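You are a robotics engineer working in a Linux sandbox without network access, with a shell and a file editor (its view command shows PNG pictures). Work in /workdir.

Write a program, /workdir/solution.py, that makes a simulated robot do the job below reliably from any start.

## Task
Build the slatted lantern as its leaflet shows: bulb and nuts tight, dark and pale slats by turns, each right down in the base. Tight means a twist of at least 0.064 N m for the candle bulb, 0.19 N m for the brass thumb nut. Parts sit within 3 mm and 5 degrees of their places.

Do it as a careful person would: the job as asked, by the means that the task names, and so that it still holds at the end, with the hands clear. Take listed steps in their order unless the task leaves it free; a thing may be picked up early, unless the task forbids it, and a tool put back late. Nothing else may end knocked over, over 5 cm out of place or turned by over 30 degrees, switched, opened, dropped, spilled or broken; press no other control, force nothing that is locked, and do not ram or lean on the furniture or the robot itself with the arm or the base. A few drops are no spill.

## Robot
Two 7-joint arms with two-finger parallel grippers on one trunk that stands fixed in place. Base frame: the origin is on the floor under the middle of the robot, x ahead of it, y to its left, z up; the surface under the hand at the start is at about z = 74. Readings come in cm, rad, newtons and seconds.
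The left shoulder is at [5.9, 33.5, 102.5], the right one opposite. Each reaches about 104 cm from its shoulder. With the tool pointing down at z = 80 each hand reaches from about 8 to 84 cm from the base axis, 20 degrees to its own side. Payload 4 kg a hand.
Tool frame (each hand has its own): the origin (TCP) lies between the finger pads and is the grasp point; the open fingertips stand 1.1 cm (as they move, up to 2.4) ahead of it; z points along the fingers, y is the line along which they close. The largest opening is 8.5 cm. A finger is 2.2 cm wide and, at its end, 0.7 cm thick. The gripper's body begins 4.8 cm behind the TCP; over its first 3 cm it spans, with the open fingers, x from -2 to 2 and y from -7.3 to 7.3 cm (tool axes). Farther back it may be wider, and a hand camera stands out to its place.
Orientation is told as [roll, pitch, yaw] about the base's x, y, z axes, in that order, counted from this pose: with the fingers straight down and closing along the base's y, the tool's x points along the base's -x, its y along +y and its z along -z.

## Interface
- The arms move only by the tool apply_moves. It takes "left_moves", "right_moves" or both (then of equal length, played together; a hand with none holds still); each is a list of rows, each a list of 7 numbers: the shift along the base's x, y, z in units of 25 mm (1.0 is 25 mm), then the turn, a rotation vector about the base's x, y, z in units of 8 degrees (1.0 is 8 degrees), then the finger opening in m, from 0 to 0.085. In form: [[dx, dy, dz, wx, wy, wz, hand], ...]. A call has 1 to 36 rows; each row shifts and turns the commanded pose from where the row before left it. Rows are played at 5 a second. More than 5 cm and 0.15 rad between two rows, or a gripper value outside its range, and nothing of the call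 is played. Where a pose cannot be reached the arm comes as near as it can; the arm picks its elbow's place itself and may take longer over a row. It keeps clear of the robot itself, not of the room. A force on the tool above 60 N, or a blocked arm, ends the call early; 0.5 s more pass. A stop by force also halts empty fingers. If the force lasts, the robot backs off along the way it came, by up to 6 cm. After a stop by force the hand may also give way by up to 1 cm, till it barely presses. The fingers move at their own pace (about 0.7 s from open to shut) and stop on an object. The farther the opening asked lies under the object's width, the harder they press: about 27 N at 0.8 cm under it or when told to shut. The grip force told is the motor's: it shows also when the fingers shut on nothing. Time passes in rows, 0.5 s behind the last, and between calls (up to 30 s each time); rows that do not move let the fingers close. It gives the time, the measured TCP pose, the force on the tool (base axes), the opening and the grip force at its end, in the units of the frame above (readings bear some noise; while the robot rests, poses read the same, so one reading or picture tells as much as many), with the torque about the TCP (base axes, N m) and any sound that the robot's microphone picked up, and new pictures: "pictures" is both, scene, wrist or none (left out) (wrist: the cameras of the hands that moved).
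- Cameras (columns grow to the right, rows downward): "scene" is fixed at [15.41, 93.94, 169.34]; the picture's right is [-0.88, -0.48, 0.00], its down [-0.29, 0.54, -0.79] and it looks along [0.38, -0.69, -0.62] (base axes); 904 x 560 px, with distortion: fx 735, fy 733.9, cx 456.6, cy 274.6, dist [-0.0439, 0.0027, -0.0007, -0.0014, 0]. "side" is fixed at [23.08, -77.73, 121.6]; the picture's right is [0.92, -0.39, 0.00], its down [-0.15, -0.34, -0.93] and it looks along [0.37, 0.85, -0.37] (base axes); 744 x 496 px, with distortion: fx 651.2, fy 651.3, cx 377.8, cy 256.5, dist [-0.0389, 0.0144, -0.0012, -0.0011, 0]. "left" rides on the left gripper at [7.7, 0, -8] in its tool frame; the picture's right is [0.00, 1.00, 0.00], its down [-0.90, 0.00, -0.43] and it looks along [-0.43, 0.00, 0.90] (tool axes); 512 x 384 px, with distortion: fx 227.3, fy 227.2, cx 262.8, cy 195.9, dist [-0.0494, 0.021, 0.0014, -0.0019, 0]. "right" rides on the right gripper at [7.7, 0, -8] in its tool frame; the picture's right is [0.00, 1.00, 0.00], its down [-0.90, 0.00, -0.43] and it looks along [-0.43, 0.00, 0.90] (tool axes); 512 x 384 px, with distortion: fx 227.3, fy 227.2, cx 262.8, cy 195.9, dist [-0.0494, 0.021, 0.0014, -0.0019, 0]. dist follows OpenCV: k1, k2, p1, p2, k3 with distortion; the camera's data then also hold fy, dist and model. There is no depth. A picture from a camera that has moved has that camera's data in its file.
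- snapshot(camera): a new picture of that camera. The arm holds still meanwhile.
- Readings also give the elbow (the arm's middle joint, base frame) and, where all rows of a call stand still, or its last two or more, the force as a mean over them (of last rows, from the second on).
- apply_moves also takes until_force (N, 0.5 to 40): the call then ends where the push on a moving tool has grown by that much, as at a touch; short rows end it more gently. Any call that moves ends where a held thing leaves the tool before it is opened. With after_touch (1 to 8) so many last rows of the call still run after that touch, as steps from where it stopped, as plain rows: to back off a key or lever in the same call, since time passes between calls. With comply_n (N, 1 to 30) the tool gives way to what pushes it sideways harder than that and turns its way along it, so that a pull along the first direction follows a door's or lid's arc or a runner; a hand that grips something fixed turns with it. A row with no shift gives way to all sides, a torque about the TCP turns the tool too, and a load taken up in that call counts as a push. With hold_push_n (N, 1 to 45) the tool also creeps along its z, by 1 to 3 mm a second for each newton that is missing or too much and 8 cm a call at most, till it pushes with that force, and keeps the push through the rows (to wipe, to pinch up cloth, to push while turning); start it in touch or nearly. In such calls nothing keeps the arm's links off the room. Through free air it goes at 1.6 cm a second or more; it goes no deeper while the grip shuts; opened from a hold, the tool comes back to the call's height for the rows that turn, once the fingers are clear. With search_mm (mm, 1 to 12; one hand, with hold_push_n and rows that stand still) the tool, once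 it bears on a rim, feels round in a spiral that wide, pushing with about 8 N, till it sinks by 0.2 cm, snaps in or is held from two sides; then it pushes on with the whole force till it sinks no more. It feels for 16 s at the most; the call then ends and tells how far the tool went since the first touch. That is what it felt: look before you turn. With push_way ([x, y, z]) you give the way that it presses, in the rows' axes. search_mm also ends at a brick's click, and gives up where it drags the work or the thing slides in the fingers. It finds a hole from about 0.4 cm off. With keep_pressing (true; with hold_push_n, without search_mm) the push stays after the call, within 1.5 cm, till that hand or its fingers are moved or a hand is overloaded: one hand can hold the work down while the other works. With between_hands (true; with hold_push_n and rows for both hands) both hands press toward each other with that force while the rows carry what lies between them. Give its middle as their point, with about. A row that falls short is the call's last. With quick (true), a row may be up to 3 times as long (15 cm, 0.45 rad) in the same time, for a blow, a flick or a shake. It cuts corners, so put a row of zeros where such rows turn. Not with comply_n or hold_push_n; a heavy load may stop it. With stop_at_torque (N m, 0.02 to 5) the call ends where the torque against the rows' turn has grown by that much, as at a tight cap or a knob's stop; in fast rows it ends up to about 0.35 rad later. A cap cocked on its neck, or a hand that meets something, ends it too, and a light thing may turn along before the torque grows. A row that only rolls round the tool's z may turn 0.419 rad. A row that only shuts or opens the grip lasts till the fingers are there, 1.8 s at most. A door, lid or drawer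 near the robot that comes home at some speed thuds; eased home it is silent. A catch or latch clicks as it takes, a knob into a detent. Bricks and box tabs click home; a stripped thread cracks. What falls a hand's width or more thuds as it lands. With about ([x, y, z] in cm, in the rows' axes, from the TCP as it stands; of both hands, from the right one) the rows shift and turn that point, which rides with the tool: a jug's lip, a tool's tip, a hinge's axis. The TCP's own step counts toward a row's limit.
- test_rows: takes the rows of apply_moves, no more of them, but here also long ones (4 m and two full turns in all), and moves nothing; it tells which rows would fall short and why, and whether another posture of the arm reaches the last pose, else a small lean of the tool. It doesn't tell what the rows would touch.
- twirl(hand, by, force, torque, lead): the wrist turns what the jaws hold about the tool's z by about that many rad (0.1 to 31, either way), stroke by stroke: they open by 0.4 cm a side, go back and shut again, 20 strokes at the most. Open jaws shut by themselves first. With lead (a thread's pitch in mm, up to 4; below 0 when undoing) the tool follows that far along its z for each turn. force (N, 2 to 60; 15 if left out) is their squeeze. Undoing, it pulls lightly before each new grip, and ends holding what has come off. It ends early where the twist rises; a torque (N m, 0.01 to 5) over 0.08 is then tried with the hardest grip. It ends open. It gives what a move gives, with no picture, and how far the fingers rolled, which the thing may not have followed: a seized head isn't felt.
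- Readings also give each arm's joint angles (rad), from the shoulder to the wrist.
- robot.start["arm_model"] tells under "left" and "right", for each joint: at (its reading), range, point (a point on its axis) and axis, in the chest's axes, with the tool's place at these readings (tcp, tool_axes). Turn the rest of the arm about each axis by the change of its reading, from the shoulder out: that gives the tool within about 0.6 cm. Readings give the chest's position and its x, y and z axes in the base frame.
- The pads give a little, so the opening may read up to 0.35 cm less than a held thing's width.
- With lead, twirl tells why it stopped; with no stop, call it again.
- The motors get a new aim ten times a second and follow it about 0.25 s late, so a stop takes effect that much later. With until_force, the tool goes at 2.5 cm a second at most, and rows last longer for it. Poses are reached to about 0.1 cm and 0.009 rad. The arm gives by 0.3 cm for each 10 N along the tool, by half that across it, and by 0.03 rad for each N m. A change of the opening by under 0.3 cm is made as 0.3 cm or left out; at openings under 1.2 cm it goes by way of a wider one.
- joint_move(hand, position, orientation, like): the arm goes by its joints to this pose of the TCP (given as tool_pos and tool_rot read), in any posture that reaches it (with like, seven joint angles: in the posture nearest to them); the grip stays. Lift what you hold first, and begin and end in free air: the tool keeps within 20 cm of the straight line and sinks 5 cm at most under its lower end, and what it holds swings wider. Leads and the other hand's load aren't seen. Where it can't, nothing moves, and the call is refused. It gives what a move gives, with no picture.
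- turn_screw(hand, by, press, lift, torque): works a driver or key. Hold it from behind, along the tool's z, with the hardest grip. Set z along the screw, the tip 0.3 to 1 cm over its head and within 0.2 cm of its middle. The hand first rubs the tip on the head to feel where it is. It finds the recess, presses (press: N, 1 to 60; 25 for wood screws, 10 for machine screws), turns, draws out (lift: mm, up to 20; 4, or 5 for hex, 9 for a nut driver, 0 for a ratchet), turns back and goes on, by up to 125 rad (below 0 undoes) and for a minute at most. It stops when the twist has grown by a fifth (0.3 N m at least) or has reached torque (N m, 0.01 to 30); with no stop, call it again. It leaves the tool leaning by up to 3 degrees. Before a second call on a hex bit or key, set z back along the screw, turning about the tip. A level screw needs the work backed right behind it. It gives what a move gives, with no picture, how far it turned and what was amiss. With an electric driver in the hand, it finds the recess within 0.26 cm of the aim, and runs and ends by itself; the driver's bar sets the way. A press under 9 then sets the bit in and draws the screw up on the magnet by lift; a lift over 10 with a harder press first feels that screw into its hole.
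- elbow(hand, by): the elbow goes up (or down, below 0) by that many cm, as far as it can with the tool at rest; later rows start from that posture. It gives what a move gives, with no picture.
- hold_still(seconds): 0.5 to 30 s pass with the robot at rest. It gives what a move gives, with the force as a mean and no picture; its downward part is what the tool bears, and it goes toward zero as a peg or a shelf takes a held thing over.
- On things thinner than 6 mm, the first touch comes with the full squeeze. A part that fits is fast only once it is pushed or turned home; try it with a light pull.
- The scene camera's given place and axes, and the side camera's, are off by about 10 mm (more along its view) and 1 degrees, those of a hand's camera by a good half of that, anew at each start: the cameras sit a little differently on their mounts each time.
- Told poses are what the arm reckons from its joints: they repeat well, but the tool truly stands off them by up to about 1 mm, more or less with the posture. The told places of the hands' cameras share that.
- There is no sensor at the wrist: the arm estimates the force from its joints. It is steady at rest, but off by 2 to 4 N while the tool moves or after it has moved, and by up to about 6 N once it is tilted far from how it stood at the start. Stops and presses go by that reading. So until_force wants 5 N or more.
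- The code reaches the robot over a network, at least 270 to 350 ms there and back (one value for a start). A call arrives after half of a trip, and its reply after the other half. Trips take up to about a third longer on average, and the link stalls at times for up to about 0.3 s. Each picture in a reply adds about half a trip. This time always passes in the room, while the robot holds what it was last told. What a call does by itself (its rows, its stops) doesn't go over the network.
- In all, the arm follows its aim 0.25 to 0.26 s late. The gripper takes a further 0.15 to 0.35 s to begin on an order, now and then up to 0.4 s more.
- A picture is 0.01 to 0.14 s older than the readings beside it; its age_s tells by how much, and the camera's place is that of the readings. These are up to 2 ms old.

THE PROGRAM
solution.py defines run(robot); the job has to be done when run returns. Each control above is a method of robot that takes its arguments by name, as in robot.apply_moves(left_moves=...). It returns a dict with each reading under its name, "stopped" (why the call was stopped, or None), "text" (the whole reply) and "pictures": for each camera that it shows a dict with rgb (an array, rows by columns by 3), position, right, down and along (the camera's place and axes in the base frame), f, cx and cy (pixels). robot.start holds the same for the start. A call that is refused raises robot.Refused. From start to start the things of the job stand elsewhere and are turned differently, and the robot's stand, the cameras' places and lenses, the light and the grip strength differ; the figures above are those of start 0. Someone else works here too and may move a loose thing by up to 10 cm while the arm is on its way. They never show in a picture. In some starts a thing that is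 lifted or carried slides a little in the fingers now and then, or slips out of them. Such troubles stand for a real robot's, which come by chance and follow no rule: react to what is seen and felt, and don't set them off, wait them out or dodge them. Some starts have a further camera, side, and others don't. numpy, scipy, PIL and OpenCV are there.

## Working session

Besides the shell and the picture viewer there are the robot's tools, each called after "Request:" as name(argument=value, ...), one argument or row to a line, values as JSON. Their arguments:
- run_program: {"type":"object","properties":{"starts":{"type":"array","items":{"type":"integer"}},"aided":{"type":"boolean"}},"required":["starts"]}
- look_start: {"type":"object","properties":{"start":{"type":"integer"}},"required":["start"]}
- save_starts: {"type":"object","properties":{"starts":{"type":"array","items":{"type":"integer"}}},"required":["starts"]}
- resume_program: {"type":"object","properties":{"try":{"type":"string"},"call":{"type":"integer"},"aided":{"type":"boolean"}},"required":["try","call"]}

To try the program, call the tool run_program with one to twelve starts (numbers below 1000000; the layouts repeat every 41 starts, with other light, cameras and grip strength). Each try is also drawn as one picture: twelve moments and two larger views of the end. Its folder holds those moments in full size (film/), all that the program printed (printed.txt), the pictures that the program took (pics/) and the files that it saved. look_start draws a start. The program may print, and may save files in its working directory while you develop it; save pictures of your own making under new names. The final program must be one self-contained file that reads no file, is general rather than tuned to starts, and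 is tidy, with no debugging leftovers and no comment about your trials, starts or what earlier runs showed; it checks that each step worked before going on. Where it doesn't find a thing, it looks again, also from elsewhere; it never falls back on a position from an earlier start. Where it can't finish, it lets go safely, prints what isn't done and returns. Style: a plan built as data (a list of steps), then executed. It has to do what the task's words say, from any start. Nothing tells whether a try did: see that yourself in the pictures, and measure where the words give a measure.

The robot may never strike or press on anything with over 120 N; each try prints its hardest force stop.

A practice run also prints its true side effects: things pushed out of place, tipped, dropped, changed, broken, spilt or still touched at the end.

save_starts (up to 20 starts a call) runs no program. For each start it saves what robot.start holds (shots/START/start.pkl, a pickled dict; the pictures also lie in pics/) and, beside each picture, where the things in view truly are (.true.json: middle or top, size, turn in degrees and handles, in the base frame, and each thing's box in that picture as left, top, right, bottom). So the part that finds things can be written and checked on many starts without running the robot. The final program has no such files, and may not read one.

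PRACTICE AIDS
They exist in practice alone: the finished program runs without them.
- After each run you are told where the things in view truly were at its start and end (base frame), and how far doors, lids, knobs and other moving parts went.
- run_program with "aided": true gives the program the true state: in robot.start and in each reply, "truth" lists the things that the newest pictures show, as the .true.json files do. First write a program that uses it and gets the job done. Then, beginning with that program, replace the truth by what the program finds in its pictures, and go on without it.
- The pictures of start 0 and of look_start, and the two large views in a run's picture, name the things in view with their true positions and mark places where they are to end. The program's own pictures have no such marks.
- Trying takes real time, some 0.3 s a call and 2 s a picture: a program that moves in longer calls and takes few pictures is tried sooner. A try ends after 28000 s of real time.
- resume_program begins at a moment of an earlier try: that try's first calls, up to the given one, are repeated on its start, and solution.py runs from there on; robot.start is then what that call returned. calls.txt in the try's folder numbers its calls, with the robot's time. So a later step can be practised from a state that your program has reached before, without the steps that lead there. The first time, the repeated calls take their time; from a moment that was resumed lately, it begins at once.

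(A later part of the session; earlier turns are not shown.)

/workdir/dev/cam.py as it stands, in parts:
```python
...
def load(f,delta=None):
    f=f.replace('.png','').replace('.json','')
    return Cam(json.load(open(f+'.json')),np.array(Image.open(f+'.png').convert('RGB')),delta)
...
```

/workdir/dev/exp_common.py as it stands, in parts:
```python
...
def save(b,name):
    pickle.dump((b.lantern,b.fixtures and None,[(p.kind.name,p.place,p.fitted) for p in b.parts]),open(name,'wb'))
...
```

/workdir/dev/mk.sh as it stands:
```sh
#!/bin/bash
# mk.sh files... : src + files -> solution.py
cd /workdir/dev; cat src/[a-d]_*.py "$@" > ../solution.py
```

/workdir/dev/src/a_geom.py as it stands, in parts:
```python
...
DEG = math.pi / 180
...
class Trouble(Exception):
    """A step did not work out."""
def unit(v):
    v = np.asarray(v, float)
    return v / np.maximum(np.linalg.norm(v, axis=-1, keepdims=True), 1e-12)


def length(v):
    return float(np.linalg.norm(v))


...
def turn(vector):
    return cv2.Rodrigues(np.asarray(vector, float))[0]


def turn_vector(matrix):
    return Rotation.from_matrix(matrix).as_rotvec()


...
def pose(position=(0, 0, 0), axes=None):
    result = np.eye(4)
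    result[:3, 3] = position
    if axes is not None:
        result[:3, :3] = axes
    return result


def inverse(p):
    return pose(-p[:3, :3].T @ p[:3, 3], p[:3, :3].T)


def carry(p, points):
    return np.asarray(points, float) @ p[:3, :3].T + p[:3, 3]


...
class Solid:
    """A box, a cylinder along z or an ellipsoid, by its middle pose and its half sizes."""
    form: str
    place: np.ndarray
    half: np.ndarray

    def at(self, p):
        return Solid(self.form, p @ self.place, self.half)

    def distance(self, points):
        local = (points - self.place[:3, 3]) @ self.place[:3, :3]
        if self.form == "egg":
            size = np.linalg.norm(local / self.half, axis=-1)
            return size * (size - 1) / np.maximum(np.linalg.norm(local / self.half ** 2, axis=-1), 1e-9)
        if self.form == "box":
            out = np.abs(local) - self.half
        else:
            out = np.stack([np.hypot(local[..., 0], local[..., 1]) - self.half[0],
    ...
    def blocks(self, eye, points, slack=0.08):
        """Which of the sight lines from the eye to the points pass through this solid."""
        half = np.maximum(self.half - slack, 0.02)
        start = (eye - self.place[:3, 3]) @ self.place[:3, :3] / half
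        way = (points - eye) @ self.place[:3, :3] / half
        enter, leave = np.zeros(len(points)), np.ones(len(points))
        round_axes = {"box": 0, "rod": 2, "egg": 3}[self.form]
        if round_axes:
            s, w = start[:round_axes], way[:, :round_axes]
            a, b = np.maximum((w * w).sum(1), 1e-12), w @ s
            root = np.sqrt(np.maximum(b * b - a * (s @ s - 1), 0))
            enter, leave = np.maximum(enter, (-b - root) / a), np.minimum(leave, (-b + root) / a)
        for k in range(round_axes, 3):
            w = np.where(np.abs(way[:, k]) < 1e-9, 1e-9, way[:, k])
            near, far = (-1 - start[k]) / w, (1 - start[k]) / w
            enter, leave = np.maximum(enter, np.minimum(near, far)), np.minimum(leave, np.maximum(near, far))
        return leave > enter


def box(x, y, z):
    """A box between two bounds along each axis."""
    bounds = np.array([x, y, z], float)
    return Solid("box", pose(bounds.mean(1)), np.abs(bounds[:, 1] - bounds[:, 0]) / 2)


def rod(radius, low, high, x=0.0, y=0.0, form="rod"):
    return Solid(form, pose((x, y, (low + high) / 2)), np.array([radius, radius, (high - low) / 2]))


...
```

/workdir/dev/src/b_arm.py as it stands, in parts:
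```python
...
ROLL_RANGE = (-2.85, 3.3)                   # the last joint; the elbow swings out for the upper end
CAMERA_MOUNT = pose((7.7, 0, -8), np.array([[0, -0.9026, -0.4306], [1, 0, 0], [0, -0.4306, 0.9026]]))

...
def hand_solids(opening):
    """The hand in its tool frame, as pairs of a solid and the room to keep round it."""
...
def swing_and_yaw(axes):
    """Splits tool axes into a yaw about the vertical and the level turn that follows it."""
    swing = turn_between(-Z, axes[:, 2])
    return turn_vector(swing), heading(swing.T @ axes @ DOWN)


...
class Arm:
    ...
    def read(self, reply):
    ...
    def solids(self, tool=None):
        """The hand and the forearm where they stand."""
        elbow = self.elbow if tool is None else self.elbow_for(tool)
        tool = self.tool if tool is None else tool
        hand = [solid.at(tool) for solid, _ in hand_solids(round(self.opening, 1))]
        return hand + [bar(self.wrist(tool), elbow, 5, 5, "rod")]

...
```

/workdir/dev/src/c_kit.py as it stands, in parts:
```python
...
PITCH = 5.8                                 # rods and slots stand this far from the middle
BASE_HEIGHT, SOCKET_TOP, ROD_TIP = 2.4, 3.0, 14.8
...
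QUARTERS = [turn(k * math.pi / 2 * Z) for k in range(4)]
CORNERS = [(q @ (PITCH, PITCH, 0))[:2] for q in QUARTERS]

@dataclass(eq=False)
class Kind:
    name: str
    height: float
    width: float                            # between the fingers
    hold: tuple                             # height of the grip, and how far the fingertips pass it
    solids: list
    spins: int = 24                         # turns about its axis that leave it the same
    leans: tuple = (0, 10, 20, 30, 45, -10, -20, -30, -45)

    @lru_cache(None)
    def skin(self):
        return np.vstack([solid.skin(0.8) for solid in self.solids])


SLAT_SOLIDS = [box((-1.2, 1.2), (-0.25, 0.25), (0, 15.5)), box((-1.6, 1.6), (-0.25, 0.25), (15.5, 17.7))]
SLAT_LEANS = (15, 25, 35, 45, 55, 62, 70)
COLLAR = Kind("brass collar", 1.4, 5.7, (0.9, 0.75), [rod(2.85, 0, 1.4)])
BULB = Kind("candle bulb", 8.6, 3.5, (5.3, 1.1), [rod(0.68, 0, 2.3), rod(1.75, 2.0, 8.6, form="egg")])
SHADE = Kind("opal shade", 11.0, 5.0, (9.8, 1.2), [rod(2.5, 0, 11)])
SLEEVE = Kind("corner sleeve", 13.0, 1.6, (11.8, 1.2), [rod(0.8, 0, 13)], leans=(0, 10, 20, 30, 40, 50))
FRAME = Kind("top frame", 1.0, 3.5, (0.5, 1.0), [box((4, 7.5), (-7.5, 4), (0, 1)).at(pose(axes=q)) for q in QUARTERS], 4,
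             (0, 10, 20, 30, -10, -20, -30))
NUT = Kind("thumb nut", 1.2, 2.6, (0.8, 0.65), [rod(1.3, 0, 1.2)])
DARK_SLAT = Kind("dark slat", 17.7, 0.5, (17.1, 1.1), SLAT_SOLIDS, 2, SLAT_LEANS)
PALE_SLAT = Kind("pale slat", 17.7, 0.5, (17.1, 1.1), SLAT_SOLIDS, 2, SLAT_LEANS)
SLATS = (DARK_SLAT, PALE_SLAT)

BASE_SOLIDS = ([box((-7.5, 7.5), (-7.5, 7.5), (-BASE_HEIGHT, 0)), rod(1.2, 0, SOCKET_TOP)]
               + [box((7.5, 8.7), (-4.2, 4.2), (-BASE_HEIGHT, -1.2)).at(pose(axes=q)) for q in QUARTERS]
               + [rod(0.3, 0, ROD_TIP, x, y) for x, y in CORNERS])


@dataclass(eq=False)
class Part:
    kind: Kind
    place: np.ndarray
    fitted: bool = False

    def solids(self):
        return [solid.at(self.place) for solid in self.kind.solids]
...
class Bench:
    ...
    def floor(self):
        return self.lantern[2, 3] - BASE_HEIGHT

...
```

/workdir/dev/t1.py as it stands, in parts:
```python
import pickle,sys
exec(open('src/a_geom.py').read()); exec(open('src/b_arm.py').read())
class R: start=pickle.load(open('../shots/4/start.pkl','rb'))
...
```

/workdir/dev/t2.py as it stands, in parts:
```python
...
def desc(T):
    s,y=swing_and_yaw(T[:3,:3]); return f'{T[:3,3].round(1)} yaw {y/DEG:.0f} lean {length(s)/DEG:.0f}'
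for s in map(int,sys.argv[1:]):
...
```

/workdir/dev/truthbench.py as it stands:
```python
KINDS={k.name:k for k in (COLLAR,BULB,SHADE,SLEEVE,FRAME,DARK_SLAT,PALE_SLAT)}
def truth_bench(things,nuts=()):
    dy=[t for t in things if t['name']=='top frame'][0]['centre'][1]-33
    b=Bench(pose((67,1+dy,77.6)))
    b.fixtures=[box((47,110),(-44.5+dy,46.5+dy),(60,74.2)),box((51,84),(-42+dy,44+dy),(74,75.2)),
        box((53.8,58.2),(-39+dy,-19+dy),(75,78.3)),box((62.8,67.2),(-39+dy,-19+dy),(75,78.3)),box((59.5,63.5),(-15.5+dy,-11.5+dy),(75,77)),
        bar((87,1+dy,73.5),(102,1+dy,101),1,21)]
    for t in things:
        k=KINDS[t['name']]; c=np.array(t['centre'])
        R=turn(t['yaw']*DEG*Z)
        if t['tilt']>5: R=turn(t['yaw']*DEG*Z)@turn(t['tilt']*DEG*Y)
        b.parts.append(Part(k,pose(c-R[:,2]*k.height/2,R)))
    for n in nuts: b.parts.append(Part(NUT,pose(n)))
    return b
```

View /workdir/v/a.png

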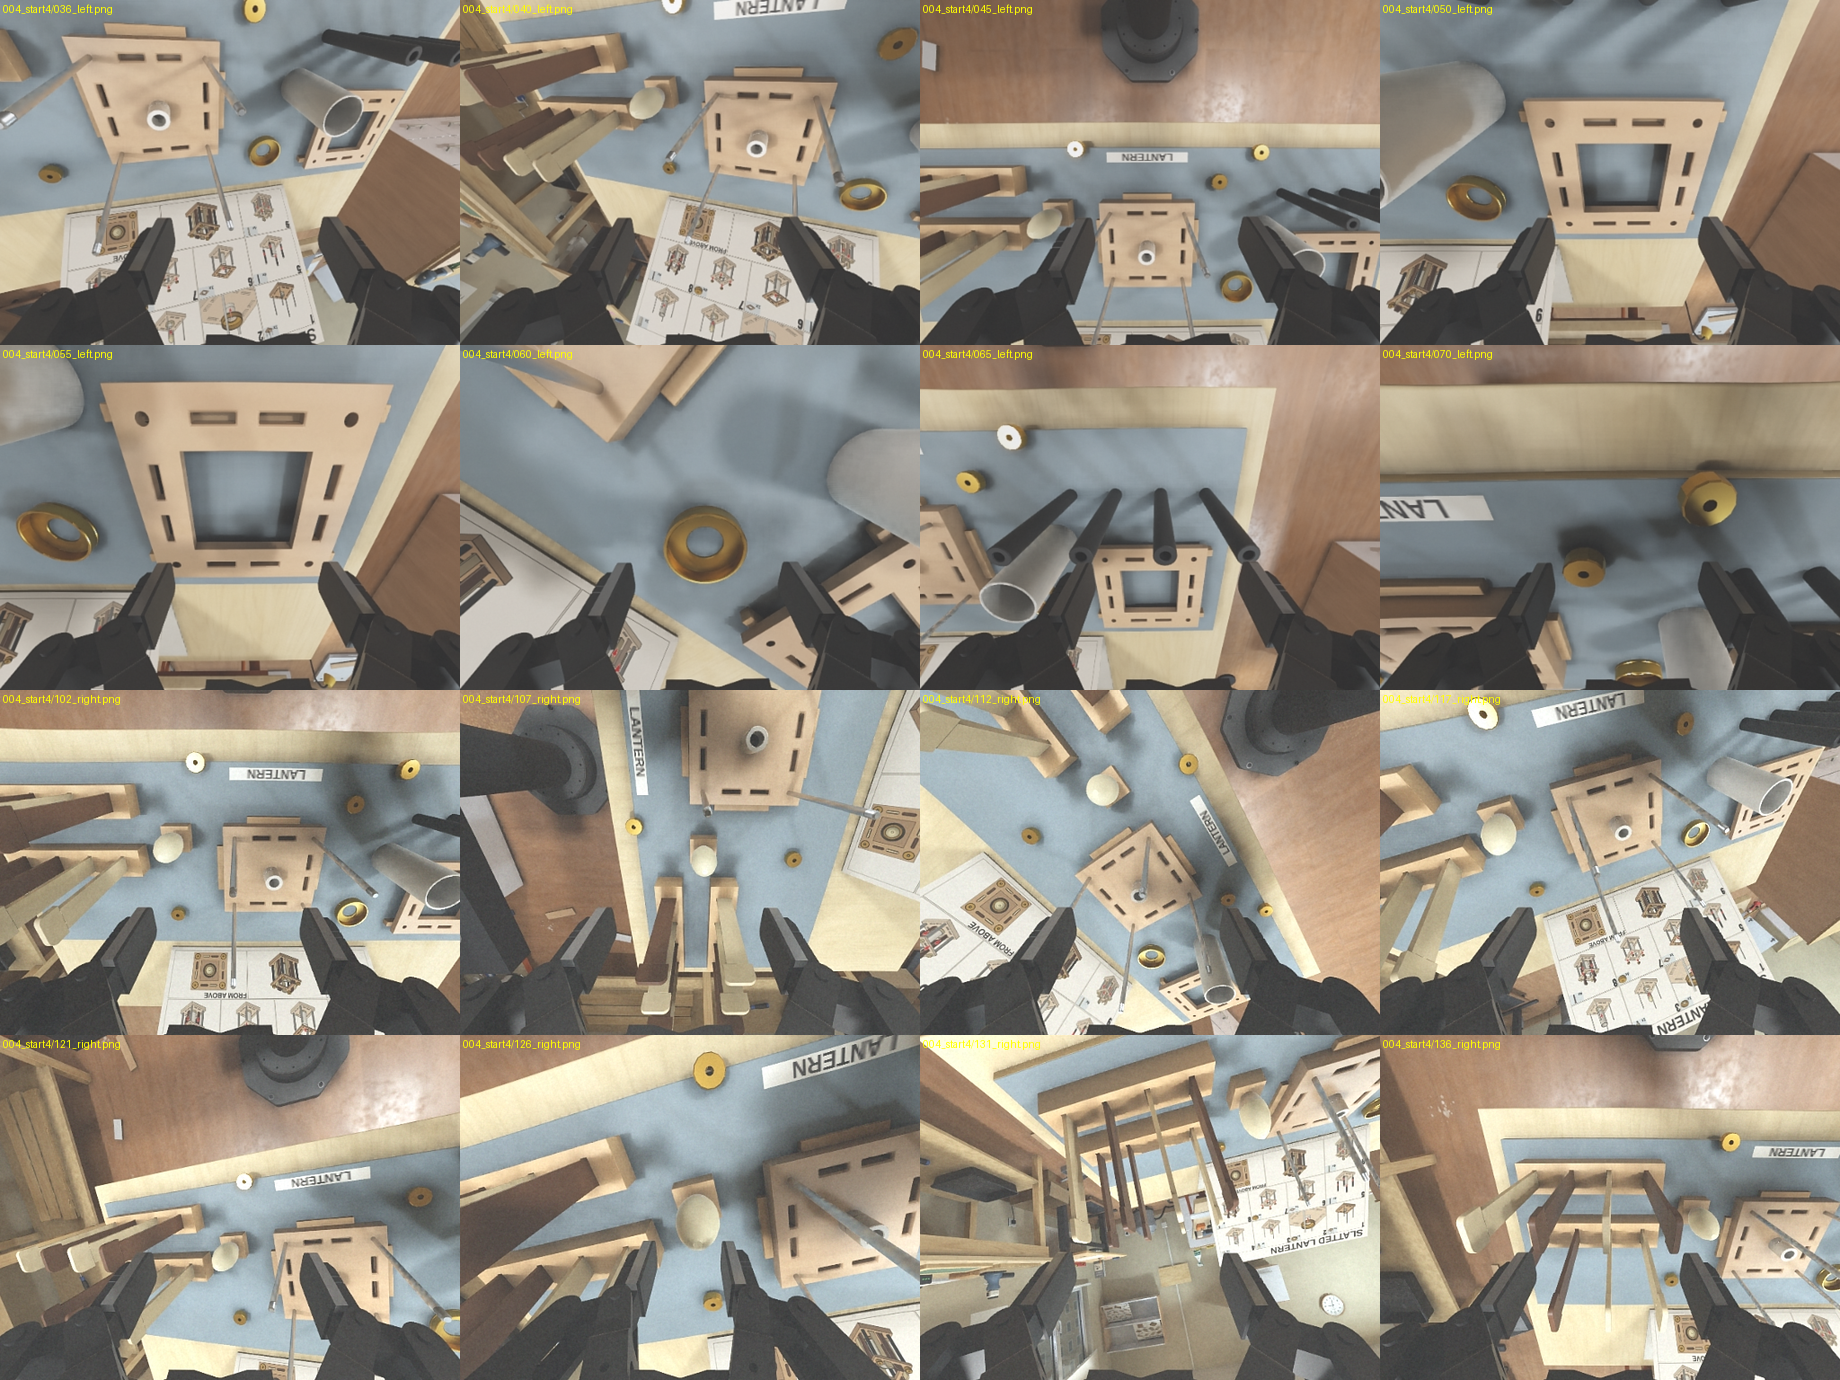

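```bash
cd /workdir/dev; python3 - <<'E'
s=open('src/a_geom.py').read()
s=s.replace('''    half: np.ndarray

    def at(self, p):
        return Solid(self.form, p @ self.place, self.half)
''','''    half: np.ndarray
    bore: float = 0.0

    def at(self, p):
        return Solid(self.form, p @ self.place, self.half, self.bore)
''')
s=s.replace('''        return leave > enter

''','''        blocked = leave > enter
        if self.bore:
            ends = [np.hypot(*(start[:2] + t[:, None] * way[:, :2]).T) * half[0] for t in (enter, leave)]
            blocked &= np.maximum(*ends) > self.bore + slack
        return blocked

    def outline(self, eye, spacing):
        """The edges that face the eye: points, directions, the way into the solid, and whether each is a contour."""
        eye, half, edges = carry(inverse(self.place), eye), self.half, []

        def ticks(size, least=1):
            count = max(least, round(size / spacing))
            return (np.arange(count)[:, None] + 0.5) / count

        def add(points, along, inward, faces):
            columns = [np.broadcast_to(v, points.shape) for v in (points, along, inward, np.reshape(faces, (-1, 1)))]
            edges.append(np.stack(columns, 1)[columns[3][:, 0] > 0])

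        if self.form == "box":
            for k, a, b in product(range(3), (-1, 1), (-1, 1)):
                u, v, w = np.roll(np.eye(3), -k, 0) * [[1], [a], [b]]
                if half[k] > 0.1:
                    add(half * (v + w + (2 * ticks(2 * half[k]) - 1) * u), u, -v - w,
                        sum(eye @ n > half @ np.abs(n) for n in (v, w)))
        else:
            angle = 2 * math.pi * ticks(2 * math.pi * half[0], 10)
            if self.form == "rod":
                out = np.cos(angle) * X + np.sin(angle) * Y
                for s in (-1, 1):
                    add(half * (out + s * Z), np.cross(Z, out), -out - s * Z, (out @ eye > half[0]) + int(s * eye[2] > half[2]))
                    side = math.atan2(eye[1], eye[0]) + s * math.acos(min(half[0] / max(length(eye[:2]), 1e-6), 1))
                    flank = np.array([math.cos(side), math.sin(side), 0])
                    add(half * (flank + (2 * ticks(2 * half[2]) - 1) * Z), Z, -flank, int(half[2] > 0.1 and length(eye[:2]) > half[0]))
            else:
                angle = 2 * math.pi * ticks(math.pi * (half[0] + half[2]))
                ahead, far = unit(eye / half), length(eye / half)
                side = unit(np.cross(ahead, (0.01, 0.02, 1)))
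                out = np.cos(angle) * side + np.sin(angle) * np.cross(ahead, side)
                add(half * (ahead / far + math.sqrt(max(1 - far ** -2, 0)) * out), unit(half * np.cross(ahead, out)), -half * out, 1)
        edges, axes = np.concatenate(edges), self.place[:3, :3].T
        return carry(self.place, edges[:, 0]), edges[:, 1] @ axes, edges[:, 2] @ axes, edges[:, 3, 0] == 1

''',1)
s=s.replace('''def rod(radius, low, high, x=0.0, y=0.0, form="rod"):
    return Solid(form, pose((x, y, (low + high) / 2)), np.array([radius, radius, (high - low) / 2]))''','''def rod(radius, low, high, x=0.0, y=0.0, form="rod", bore=0.0):
    return Solid(form, pose((x, y, (low + high) / 2)), np.array([radius, radius, (high - low) / 2]), bore)''')
open('src/a_geom.py','w').write(s)
s=open('src/b_arm.py').read()
s=s.replace("CAMERA_MOUNT = pose((7.7, 0, -8), np.array([[0, -0.9026, -0.4306], [1, 0, 0], [0, -0.4306, 0.9026]]))","CAMERA_MOUNT = pose((7.7, 0, -8.05), turn(-0.445 * Y) @ turn(math.pi / 2 * Z))")
open('src/b_arm.py','w').write(s)
s=open('src/c_kit.py').read()
a=s.index('@dataclass(eq=False)\nclass Kind'); b=s.index('@dataclass(eq=False)\nclass Part')
s=s[:a]+'''@dataclass(eq=False)
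class Kind:
    name: str
    height: float
    solids: list
    holes: list = ()                        # their mouths, which look darker than the face round them
    spins: int = 24                         # turns about its axis that leave it the same
    dark: bool = False
    width: float = 0.0                      # between the fingers
    hold: tuple = ()                        # height of the grip, and how far the fingertips pass it
    leans: tuple = (0, 10, 20, 30, 45, -10, -20, -30, -45)

    @lru_cache(None)
    def skin(self):
        return np.vstack([solid.skin(0.8) for solid in self.solids])


def mouths(radius, *heights):
    return [rod(radius, z, z) for z in heights]


def slot_mouths(z):
    return [box((PITCH - 0.38, PITCH + 0.38), (y - 1.33, y + 1.33), (z, z)).at(pose(axes=q)) for q in QUARTERS for y in (-1.9, 1.9)]


SLAT_SHAPE = dict(height=17.7, solids=[box((-1.2, 1.2), (-0.25, 0.25), (0, 15.5)), box((-1.6, 1.6), (-0.25, 0.25), (15.5, 17.7))],
                  spins=2, width=0.5, hold=(17.1, 1.1), leans=(15, 25, 35, 45, 55, 62, 70))
COLLAR = Kind("brass collar", 1.4, [rod(2.85, 0, 1.4, bore=2.65)], mouths(1.33, 0.2), width=5.7, hold=(0.9, 0.75))
BULB = Kind("candle bulb", 8.6, [rod(0.68, 0, 2.6), rod(1.75, 2.0, 8.6, form="egg")], width=3.5, hold=(5.3, 1.1))
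SHADE = Kind("opal shade", 11.0, [rod(2.5, 0, 11)], mouths(2.25, 0, 11), width=5.0, hold=(9.8, 1.2))
SLEEVE = Kind("corner sleeve", 13.0, [rod(0.8, 0, 13)], mouths(0.38, 0, 13), dark=True, width=1.6, hold=(11.8, 1.2),
              leans=(0, 10, 20, 30, 40, 50))
FRAME = Kind("top frame", 1.0, [box((4, 7.5), (-7.5, 4), (0, 1)).at(pose(axes=q)) for q in QUARTERS],
             slot_mouths(1) + [rod(0.38, 1, 1, x, y) for x, y in CORNERS], spins=4, width=3.5, hold=(0.5, 1.0),
             leans=(0, 10, 20, 30, -10, -20, -30))
NUT = Kind("thumb nut", 1.2, [rod(1.3, 0, 1.2)], mouths(0.33, 0, 1.2), width=2.6, hold=(0.8, 0.65))
DARK_SLAT = Kind("dark slat", dark=True, **SLAT_SHAPE)
PALE_SLAT = Kind("pale slat", **SLAT_SHAPE)
SLATS = (DARK_SLAT, PALE_SLAT)
BASE = Kind("base", 0.0, [box((-7.5, 7.5), (-7.5, 7.5), (-BASE_HEIGHT, 0)), rod(1.2, 0, SOCKET_TOP)]
            + [rod(0.3, 0, ROD_TIP, x, y) for x, y in CORNERS], slot_mouths(0) + mouths(0.73, SOCKET_TOP), spins=4)
CLEATS = [box((7.5, 8.7), (-4.2, 4.2), (-BASE_HEIGHT, -1.2)).at(pose(axes=q)) for q in QUARTERS]
BASE_SOLIDS = BASE.solids + CLEATS


'''+s[b:]
open('src/c_kit.py','w').write(s)
E
cat > src/e_view.py <<'E'


# ----------------------------------------------------------------------------------------------
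# Pictures, and fitting the known shapes to their edges
# ----------------------------------------------------------------------------------------------

TONE_MIX = np.array([[0.33, 0.34, 0.33], [0.9, -0.9, 0], [0.45, 0.45, -0.9]], np.float32)


class View:
    """A picture, the pose of its camera, and the solids that stood in front of it."""

    def __init__(self, picture, lens_error=np.zeros(6), screens=()):
        self.rgb, self.screens = np.ascontiguousarray(picture["rgb"]), list(screens)
        self.focal = np.array([picture["f"], picture.get("fy", picture["f"])], float)
        self.centre = np.array([picture["cx"], picture["cy"]], float)
        self.distortion = np.array(picture.get("dist", np.zeros(5)), float)
        axes = np.column_stack([picture["right"], picture["down"], picture["along"]])
        self.told = pose(picture["position"], Rotation.from_matrix(axes).as_matrix())
        self.correct(lens_error)
        self.size = np.array(self.rgb.shape[1::-1])
        self.tones = cv2.GaussianBlur(self.rgb.astype(np.float32) @ TONE_MIX.T, (0, 0), 0.6)
        across, down = (cv2.Sobel(self.tones, -1, *order) / 8 for order in ((1, 0), (0, 1)))
        energy = (across ** 2 + down ** 2).sum(2)
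        self.grain = 1.0 + math.sqrt(np.percentile(energy, 40))
        lean = np.dstack([(across ** 2 - down ** 2).sum(2), 2 * (across * down).sum(2)])
        self.edges = cv2.GaussianBlur(lean / (energy + (2.5 * self.grain) ** 2)[..., None], (0, 0), 0.7)

    def correct(self, lens_error):
        self.place = self.told @ pose(lens_error[:3], turn(lens_error[3:]))

    @property
    def eye(self):
        return self.place[:3, 3]

    def project(self, points):
        local = (points - self.eye) @ self.place[:3, :3]
        depth = np.maximum(local[..., 2], 1e-3)
        x, y = np.clip(local[..., 0] / depth, -2, 2), np.clip(local[..., 1] / depth, -2, 2)
        k1, k2, p1, p2, k3 = self.distortion
        r2 = x * x + y * y
        scale = 1 + r2 * (k1 + r2 * (k2 + r2 * k3)) * (r2 < 3) + 2 * (p1 * y + p2 * x)
        return np.stack([x * scale + p2 * r2, y * scale + p1 * r2], -1) * self.focal + self.centre

    def rays(self, pixels):
        flat = cv2.undistortPoints(((pixels - self.centre) / self.focal).reshape(-1, 1, 2), np.eye(3), self.distortion)
        return unit(np.column_stack([flat[:, 0], np.ones(len(flat))]) @ self.place[:3, :3].T)

    def sees(self, points, solids=()):
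        pixels = self.project(points)
        seen = ((pixels > 4) & (pixels < self.size - 5)).all(1)
        if not seen.any():
            return seen
        ways = unit(points - self.eye)
        middle = unit(ways[seen].mean(0))
        spread = math.acos(min((ways[seen] @ middle).min(), 1))
        for solid in [*self.screens, *solids]:
            to_solid = solid.place[:3, 3] - self.eye
            far, size = length(to_solid), length(solid.half)
            if far < size or math.acos(np.clip(to_solid @ middle / far, -1, 1)) < spread + math.asin(size / far):
                seen &= ~solid.blocks(self.eye, points)
        return seen


def sample(image, pixels):
    """An image's values at some pixels."""
    flat = pixels.reshape(-1, 2).astype(np.float32)
    grid = np.resize(flat, (len(flat) // 1000 + 1, 1000, 2))
    values = cv2.remap(image, grid, None, cv2.INTER_LINEAR, borderMode=cv2.BORDER_CONSTANT)
    return values.reshape(-1, *image.shape[2:])[:len(flat)].reshape(*pixels.shape[:-1], *image.shape[2:])


class Trace:
    """The edges of a thing that a view ought to show, as points in the thing's frame."""

    def __init__(self, kind, place, view, solids, pixels_apart=3.0):
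        self.view = view
        eye = carry(inverse(place), view.eye)
        spacing = pixels_apart * length(eye - kind.height / 2 * Z) / view.focal[0]
        pieces = []
        for piece in [*kind.solids, *kind.holes]:
            points, along, inward, contour = piece.outline(eye, spacing)
            hole = piece.half[2] == 0
            keep = contour if hole else np.ones(len(points), bool)
            for other in kind.solids:
                if other is not piece:
                    keep = keep & ~other.blocks(eye, points) & (hole | (other.distance(points) > 0.01))
            foreshortened = np.linalg.norm(np.cross(along, unit(points - eye)), axis=1)
            darker = contour & (kind.dark or hole and kind is not COLLAR)
            pieces.append(np.column_stack([points, along, inward, np.where(contour, 1, 0.3) * foreshortened, darker])[keep])
        pieces = np.vstack(pieces)
        self.whole = pieces[:, 9].sum()
        pieces = pieces[view.sees(carry(place, pieces[:, :3]), solids)]
        self.points, self.along, self.inward = pieces[:, :3], pieces[:, 3:6], pieces[:, 6:9]
        self.weight, self.darker = pieces[:, 9], pieces[:, 10] > 0

    def laid(self, place):
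        """The edge points in the room and in the picture, and the edges' outward normals in the picture."""
        points = carry(place, self.points)
        pixels, ahead, inside = self.view.project(points + 0.01 * np.stack([0 * points, self.along, self.inward]) @ place[:3, :3].T)
        normals = unit(ahead - pixels)[:, ::-1] * (1, -1)
        return points, pixels, normals * np.where(((inside - pixels) * normals).sum(1) > 0, -1, 1)[:, None]

    def match(self, pixels, normals, reach):
        """How far the nearest fitting edge lies along each normal, and how sure that is."""
        steps = np.arange(-reach - 1, reach + 1.01, 0.5)
        beside = normals[:, None, None, ::-1] * (1, -1) * np.array([-1.2, 0, 1.2])[:, None]
        tones = sample(self.view.tones, pixels[:, None, None] + steps[:, None, None] * normals[:, None, None] + beside).mean(2)
        slope = tones[:, 2:] - tones[:, :-2]
        strength = np.linalg.norm(slope, axis=2) * np.where(self.darker[:, None] & (slope[..., 0] < 0), 0.25, 1)
        before, here, after = strength[:, :-2], strength[:, 1:-1], strength[:, 2:]
        appeal = np.sqrt(here) * ((here >= before) & (here > after)) * np.exp(-0.7 * (steps[2:-2] / reach) ** 2)
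        pick = np.arange(len(pixels)), appeal.argmax(1)
        before, here, after = before[pick], here[pick], after[pick]
        offset = steps[2:-2][pick[1]] + 0.25 * np.clip((after - before) / np.maximum(2 * here - before - after, 1e-6), -1, 1)
        return offset, (appeal[pick] > 0) * here ** 4 / (here ** 4 + (2 * self.view.grain) ** 4)


def traces(kind, place, views, solids, pixels_apart=3.0):
    middle = carry(place, [kind.height / 2 * Z])
    near = [view for view in views if (np.abs(view.project(middle) - view.size / 2) < view.size * 0.9).all()]
    return [t for t in (Trace(kind, place, view, solids, pixels_apart) for view in near) if len(t.points) >= 4]


def scan(kind, place, shifts, views, solids):
    """How well the pictures' edges agree with a thing at each of some shifts from a pose."""
    total, weight = np.zeros(len(shifts)), 6.0
    for trace in traces(kind, place, views, solids, 5.0):
        points, _, normals = trace.laid(place)
        wanted = np.column_stack([normals[:, 0] ** 2 - normals[:, 1] ** 2, 2 * normals[:, 0] * normals[:, 1]])
        found = sample(trace.view.edges, trace.view.project(points + shifts[:, None]))
        total += np.maximum((found * wanted).sum(2), -0.2) @ trace.weight
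        weight += trace.weight.sum()
    return total / weight


@dataclass
class Fit:
    place: np.ndarray
    agreement: float                        # the share of the expected edges that is there
    seen: float                             # how many whole outlines the pictures ought to show
    spread: np.ndarray                      # covariance of shift and turn about the pivot


def fit(kind, place, views, solids, slack, pivot=None, reaches=(3, 2, 1.5, 1.5), also=()):
    """Moves a thing till its edges lie on the pictures'. The slack is how far it may shift and turn in the pivot's frame."""
    pivot = pose(carry(place, kind.height / 2 * Z)) if pivot is None else pivot
    found = traces(kind, place, views, solids)
    prior = np.diag(1 / np.square(slack, dtype=float))
    change, normal, moved, hits = np.zeros(6), prior, place, 0.0
    for reach in reaches if found else ():
        slopes, offsets, weights = [], [], []
        for trace in found:
            points, pixels, normals = trace.laid(moved)
            offset, sure = trace.match(pixels, normals, reach)
            pulled = trace.view.project(points + 0.01 * pivot[:3, :3].T[:, None])
            shift = ((pulled - pixels) * normals).sum(2).T / 0.01
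            slopes.append(np.hstack([shift, np.cross(carry(inverse(pivot), points) - change[:3], shift)]))
            offsets.append(offset)
            weights.append(sure * trace.weight)
        slopes, offsets, weights = np.vstack(slopes), np.concatenate(offsets), np.concatenate(weights)
        step = np.zeros(6)
        for scale in np.array([1, 0.6, 0.4, 0.35]) * reach:
            trust = weights / (1 + ((offsets - slopes @ step) / scale) ** 2) ** 2
            normal = slopes.T @ (slopes * trust[:, None]) + prior
            step = np.linalg.solve(normal, slopes.T @ (trust * offsets) - prior @ change)
        change = change + step
        moved = pivot @ pose(change[:3], turn(change[3:])) @ inverse(pivot) @ place
        hits = weights @ np.exp(-((offsets - slopes @ step) / 0.9) ** 2)
    return Fit(moved, hits / (sum(t.weight.sum() for t in found) + 3), sum(t.weight.sum() / t.whole for t in found),
               np.linalg.inv(normal))


def calibrate(views):
    """The error of a hand camera's mount that makes the features of its pictures meet in the room."""
    sift, features, pairs = cv2.SIFT_create(1500, contrastThreshold=0.02), [], []
    for view in views:
        grey = cv2.resize(cv2.cvtColor(view.rgb, cv2.COLOR_RGB2GRAY), None, fx=1.5, fy=1.5, interpolation=cv2.INTER_CUBIC)
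        keys, looks = sift.detectAndCompute(grey, None)
        view.correct(np.zeros(6))
        pixels = (np.array([key.pt for key in keys]).reshape(-1, 2) + 0.25) / 1.5 - 0.5
        features.append((view.rays(pixels) @ view.told[:3, :3], looks))

    def misses(error, pairs):
        mount, result = pose(error[:3], turn(error[3:])), []
        for a, b, ways_a, ways_b in pairs:
            a, b = a.told @ mount, b.told @ mount
            plane = unit(np.cross(b[:3, 3] - a[:3, 3], ways_a @ a[:3, :3].T))
            result.append((plane * (ways_b @ b[:3, :3].T)).sum(1) * views[0].focal[0])
        return np.concatenate(result)

    for (a, (ways_a, looks_a)), (b, (ways_b, looks_b)) in combinations(zip(views, features), 2):
        matches = np.array([(m.queryIdx, m.trainIdx) for m, second in cv2.BFMatcher().knnMatch(looks_a, looks_b, k=2)
                            if m.distance < 0.75 * second.distance]).reshape(-1, 2)
        if len(matches) >= 8 and length(a.eye - b.eye) > 3:
            ways_a, ways_b = ways_a[matches[:, 0]], ways_b[matches[:, 1]]
            good = (np.linalg.norm(ways_a - ways_b, axis=1) > 0.02) & (np.abs(misses(np.zeros(6), [(a, b, ways_a, ways_b)])) < 12)
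            pairs.append((a, b, ways_a[good], ways_b[good]))
    if sum(len(pair[2]) for pair in pairs) < 60:
        raise Trouble("the pictures have too little in common to calibrate a hand camera")
    error, usual = np.zeros(6), np.array([0.6, 0.6, 0.6, 0.012, 0.012, 0.012])
    for scale in (2, 0.6, 0.3):
        error = least_squares(lambda e: np.append(misses(e, pairs), 0.15 * e / usual), error, loss="cauchy", f_scale=scale, x_scale=usual).x
    for view in views:
        view.correct(error)
    return error
E
cat > off.py <<'E'
import pickle,sys,json,glob,time,os
for f in sorted(glob.glob('/workdir/dev/src/[a-z]_*.py')): exec(compile(open(f).read(),f,'exec'))
exec(open('/workdir/dev/truthbench.py').read())
from PIL import Image, ImageDraw
np.set_printoptions(precision=2,suppress=True,linewidth=200)
def things(s):
    th={}
    for f in glob.glob(f'/workdir/shots/{s%41}/pics/*.true.json'):
        for t in json.load(open(f))['things']: th[(t['name'],tuple(t['centre']))]=t
    return list(th.values())
def loadview(f,lens=np.zeros(6),opening=8.5):
    f=f.replace('.png',''); d=json.load(open(f+'.json')); d['rgb']=np.array(Image.open(f+'.png').convert('RGB'))
    v=View(d,lens); v.name=f; v.opening=opening; rescreen(v); return v
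def rescreen(v):
    tool=v.told@inverse(CAMERA_MOUNT); v.screens=[s.at(tool) for s,_ in hand_solids(v.opening)[:14]]
def survey(run):
    out=[];L={}
    for side in ('left','right'):
        V=[loadview(f) for f in sorted(glob.glob(f'/workdir/runs/{run}/pics/*_{side}.png'))[1:8]]
        c=f'/workdir/dev/cache/{run}_{side}.npy'
        if os.path.exists(c): e=np.load(c); [v.correct(e) for v in V]
        else: e=calibrate(V); np.save(c,e)
        for v in V: v.side=side
        out+=V;L[side]=e
    return out,L
def overlay(view,items,zoom=4,pad=12,solids=(),size=None):
    P=[]
    for kind,place in items:
        t=Trace(kind,place,view,solids)
        if len(t.points): P.append(t.laid(place)[1])
    if not P: return None
    P=np.vstack(P); lo=np.floor(P.min(0)-pad).astype(int); hi=np.ceil(P.max(0)+pad).astype(int)
    if size: zoom=size/(hi-lo).max()
    im=Image.fromarray(view.rgb).crop((*lo,*hi)); im=im.resize((int(im.width*zoom),int(im.height*zoom)),Image.BICUBIC); d=ImageDraw.Draw(im)
    for p in (P-lo+0.5)*zoom: d.rectangle([p[0]-.6,p[1]-.6,p[0]+.6,p[1]+.6],fill=(255,0,0))
    return im
def sheet(ims,out,cols):
    ims=[i for i in ims if i is not None]
    w=max(i.width for i in ims);h=max(i.height for i in ims)
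    W=Image.new('RGB',(cols*w,((len(ims)+cols-1)//cols)*h))
    for k,i in enumerate(ims):W.paste(i,((k%cols)*w,(k//cols)*h))
    W.save('/workdir/v/'+out)
def desc(T):
    s,y=swing_and_yaw(T[:3,:3]); return f'{T[:3,3].round(1)} yaw {y/DEG:.0f} lean {length(s)/DEG:.0f}'
E
mkdir -p cache; sed -i 's/src\/\[a-d\]_/src\/[a-z]_/' mk.sh
cat > t4.py <<'E'
from off import *
for s in (0,6,19,22):
    t0=time.time(); V,L=survey(f'006_start{s}'); print(s,{k:np.r_[e[:3],e[3:]/DEG] for k,e in L.items()},time.time()-t0,[round(v.grain,1) for v in V[::7]])
    b=truth_bench(things(s)); free=(1,1,1,.1,.1,.1)
    for name,W in (('L',V[:7]),('R',V[7:]),('all',V)):
        t0=time.time(); f=fit(BASE,b.lantern,W,[s for p in b.parts for s in p.solids()],free); print('  base',name,f.place[:3,3]-b.lantern[:3,3],turn_vector(f.place[:3,:3])/DEG,'%.2f %.1f %.2fs'%(f.agreement,f.seen,time.time()-t0))
    for p in b.parts:
        if p.kind in SLATS and p.place[0,3]>60 or p.kind is SLEEVE and p.place[1,3]-b.lantern[1,3]>30: continue
        f=fit(p.kind,p.place,V,b.solids(p),free); print('  ',p.kind.name,carry(f.place,p.kind.height/2*Z)-p.middle(),turn_vector(f.place[:3,:3]@p.place[:3,:3].T)/DEG,'%.2f %.1f'%(f.agreement,f.seen))
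E
python3 t4.py
```

```text
0 {'left': array([ 0.11,  0.28, -0.32, -0.46, -0.35, -0.41]), 'right': array([-0.17,  0.06,  0.09, -0.09,  0.29,  0.27])} 1.9846906661987305 [2.3, 2.1]
  base L [ 0.07  0.05 -0.14] [-0.   -0.15  0.08] 0.76 5.4 0.10s
  base R [0.02 0.04 0.03] [ 0.03 -0.14 -0.06] 0.81 5.1 0.09s
  base all [ 0.04  0.06 -0.05] [ 0.03 -0.13  0.03] 0.78 10.5 0.19s
   brass collar [0.02 0.04 0.03] [-2.17 -0.24  0.05] 0.67 10.2
   opal shade [0.05 0.08 0.03] [ 0.11  0.02 -0.05] 0.77 10.6
   top frame [ 0.04  0.07 -0.02] [-0.08  0.08  0.06] 0.77 8.2
   corner sleeve [0.03 0.06 0.08] [0.04 0.15 0.08] 0.69 6.3
   corner sleeve [0.03 0.06 0.08] [0.02 0.07 0.03] 0.70 10.5
   dark slat [ 0.03 -0.02  0.12] [-0.98 -0.13 -0.15] 0.71 7.2
   dark slat [ 0.03 -0.01  0.08] [-0.88 -0.08 -0.32] 0.66 4.0
   pale slat [ 0.02 -0.01  0.1 ] [-1.09 -0.17 -0.05] 0.71 4.7
   pale slat [0.   0.   0.09] [-0.93  0.1   0.63] 0.70 4.1
   candle bulb [-0.07 -0.01  0.07] [0.46 1.27 1.94] 0.51 10.0
6 {'left': array([-0.4 , -0.39,  0.43,  0.56,  0.42, -0.28]), 'right': array([-0.17, -0.01, -0.67,  0.05, -0.64, -0.32])} 1.9668984413146973 [2.9, 2.1]
  base L [ 0.11 -0.02  0.01] [-0.11 -0.24  0.1 ] 0.77 5.4 0.10s
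  base R [ 0.04 -0.07 -0.06] [-0.05 -0.27 -0.05] 0.78 5.1 0.10s
  base all [ 0.09 -0.05 -0.04] [-0.13 -0.2   0.07] 0.75 10.5 0.19s
   brass collar [ 0.08  0.   -0.1 ] [ 1.09 -9.11  1.4 ] 0.49 7.5
   opal shade [0.1  0.02 0.03] [ 0.04 -0.04 -0.28] 0.74 10.9
   top frame [ 0.08  0.04 -0.04] [ 0.14 -0.17  0.07] 0.75 9.1
   corner sleeve [0.03 0.01 0.08] [-0.1  -0.06 -0.  ] 0.74 6.9
   corner sleeve [0.04 0.02 0.01] [0.05 0.02 0.24] 0.73 10.8
   dark slat [ 0.08 -0.12  0.09] [-0.97 -0.13  0.51] 0.62 7.4
   dark slat [-0.   -0.15  0.16] [-1.21 -0.29 -0.54] 0.61 4.1
   pale slat [ 0.02 -0.1   0.14] [-0.93 -0.45  0.04] 0.62 4.8
   pale slat [-0.02 -0.18  0.15] [-1.59  0.1   0.4 ] 0.62 4.1
   candle bulb [ 0.09 -0.03 -0.14] [ 1.51 -0.1  -0.06] 0.71 9.3
19 {'left': array([-0.31,  0.37,  0.78,  0.05,  0.63, -0.47]), 'right': array([ 0.22, -0.05, -0.3 ,  0.21, -0.03,  0.69])} 1.7922353744506836 [2.8, 2.4]
  base L [ 0.09 -0.03 -0.24] [ 0.06 -0.24  0.18] 0.71 5.3 0.10s
  base R [-0.09  0.02  0.07] [ 0.21 -0.18  0.04] 0.76 5.0 0.10s
  base all [-0.01  0.03 -0.03] [ 0.15 -0.23  0.06] 0.66 10.3 0.19s
   brass collar [ 0.05  0.06 -0.2 ] [-2.18  4.35 -0.25] 0.71 10.8
   opal shade [ 0.02  0.05 -0.06] [-0.03  0.11 -0.31] 0.64 11.3
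   top frame [-0.01  0.04 -0.03] [-0.18  0.01  0.15] 0.67 8.6
   corner sleeve [-0.02  0.02 -0.03] [ 0.01 -0.08  0.  ] 0.58 6.6
   corner sleeve [-0.03  0.01  0.16] [-0.01 -0.02 -0.02] 0.59 11.1
   dark slat [-0.02 -0.09  0.02] [-0.84  0.01  0.12] 0.51 6.9
   dark slat [-0.03 -0.03 -0.18] [-0.27 -0.26  1.08] 0.57 4.0
   pale slat [-0.07 -0.07  0.04] [-0.78  0.43  0.4 ] 0.53 4.5
   pale slat [-0.05 -0.01  0.12] [-1.29  0.14  1.33] 0.58 4.1
   candle bulb [ 0.21 -0.    0.19] [ 0.16 -0.72  0.01] 0.19 10.8
22 {'left': array([ 0.05,  0.36,  0.56,  0.49,  0.11, -0.32]), 'right': array([-0.23, -0.17,  0.43,  0.13,  0.56,  0.22])} 1.8718249797821045 [2.6, 2.6]
  base L [ 0.   -0.03 -0.06] [ 0.04 -0.11  0.05] 0.81 6.4 0.10s
  base R [ 0.07  0.02 -0.12] [ 0.11 -0.12 -0.07] 0.73 4.3 0.08s
  base all [ 0.02 -0.03 -0.06] [ 0.06 -0.07 -0.  ] 0.77 10.7 0.18s
   brass collar [ 0.   -0.03 -0.08] [-4.85  2.06 -0.72] 0.72 11.1
   opal shade [-0.   -0.03  0.07] [ 0.1  -0.07 -0.16] 0.76 10.0
   top frame [-0.03 -0.04  0.02] [-0.15  0.06  0.01] 0.77 7.1
   corner sleeve [-0.01 -0.04  0.06] [ 0.26 -0.02  0.09] 0.80 5.5
   corner sleeve [-0.03 -0.03  0.08] [0.25 0.08 0.05] 0.77 6.6
   dark slat [ 0.04 -0.04  0.01] [-0.03 -0.08 -0.61] 0.68 7.3
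   dark slat [ 0.03  0.   -0.02] [ 0.18 -0.02 -0.23] 0.65 5.9
   pale slat [0.06 0.01 0.01] [ 0.15 -0.16 -0.45] 0.70 6.9
   pale slat [ 0.01 -0.03 -0.06] [-0.05  0.06  0.1 ] 0.70 4.8
   candle bulb [-0.01  0.17  0.31] [ 3.69  0.39 -2.11] 0.22 9.1
```

```bash
cd /workdir/dev; cat > t5.py <<'E'
from off import *
D={s:np.load(f'd4_{s}.npy') for s in('left','right')}
V=[loadview(f,D[f.split('_')[-1][:-4]]) for f in sorted(glob.glob('../runs/00[34]_start4/pics/*_left.png')+glob.glob('../runs/00[34]_start4/pics/*_right.png')) if '000_' not in f]
b=truth_bench(things(4),[(56.9,12.45,75.2),(51.9,18.3,75.2),(51.3,-10,75.2),(76,-15,75.2)]); free=(1,1,1,.1,.1,.1)
b.fixtures=b.fixtures[2:5]
ims=[]
for p in b.parts:
    if p.kind in SLATS and (p.place[0,3]>60 or p.place[1,3]<-27) or p.kind is SLEEVE and p.place[1,3]>25: continue
    f=fit(p.kind,p.place,V,b.solids(p),free,reaches=(5,3,2,1.5,1.5)); print(p.kind.name,f.place[:3,3],turn_vector(f.place[:3,:3]@p.place[:3,:3].T)/DEG,'%.2f %.1f'%(f.agreement,f.seen))
    T=traces(p.kind,f.place,V,b.solids(p)); T.sort(key=lambda t:-t.weight.sum())
    for t in T[:1 if p.kind is NUT else 2]:
        g=fit(p.kind,f.place,[t.view],b.solids(p),(.1,.1,.1,.005,.005,.005))
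        ims.append(overlay(t.view,[(p.kind,g.place)],size=440,pad=8,solids=b.solids(p)))
sheet(ims[:16],'a.png',4)
E
python3 t5.py
```

```text
brass collar [75.96 17.06 75.19] [-2.35  3.78 -6.02] 0.73 31.1
opal shade [65.   20.77 75.25] [-0.05 -0.02 -0.88] 0.75 22.6
top frame [72.5  33.08 76.44] [-0.11  0.03  0.  ] 0.75 19.2
corner sleeve [58.5  23.57 75.24] [ -0.07  -0.01 -11.08] 0.72 16.7
dark slat [ 56.04 -21.29  75.65] [-0.91  0.12  0.41] 0.68 10.4
pale slat [ 56.09 -26.32  75.66] [-0.97 -0.07  0.51] 0.72 5.1
candle bulb [ 61.4  -13.21  75.49] [1.13 1.01 0.44] 0.75 16.7
thumb nut [56.47 12.68 75.49] [ 5.97 -1.41  0.67] 0.44 26.2
thumb nut [51.97 18.33 74.8 ] [-1.76 -3.79  0.07] 0.29 18.4
thumb nut [ 51.21 -10.04  75.5 ] [-16.05   0.28  -0.58] 0.55 19.0
thumb nut [ 76.02 -14.88  75.6 ] [4.71 4.32 2.29] 0.64 28.4
```

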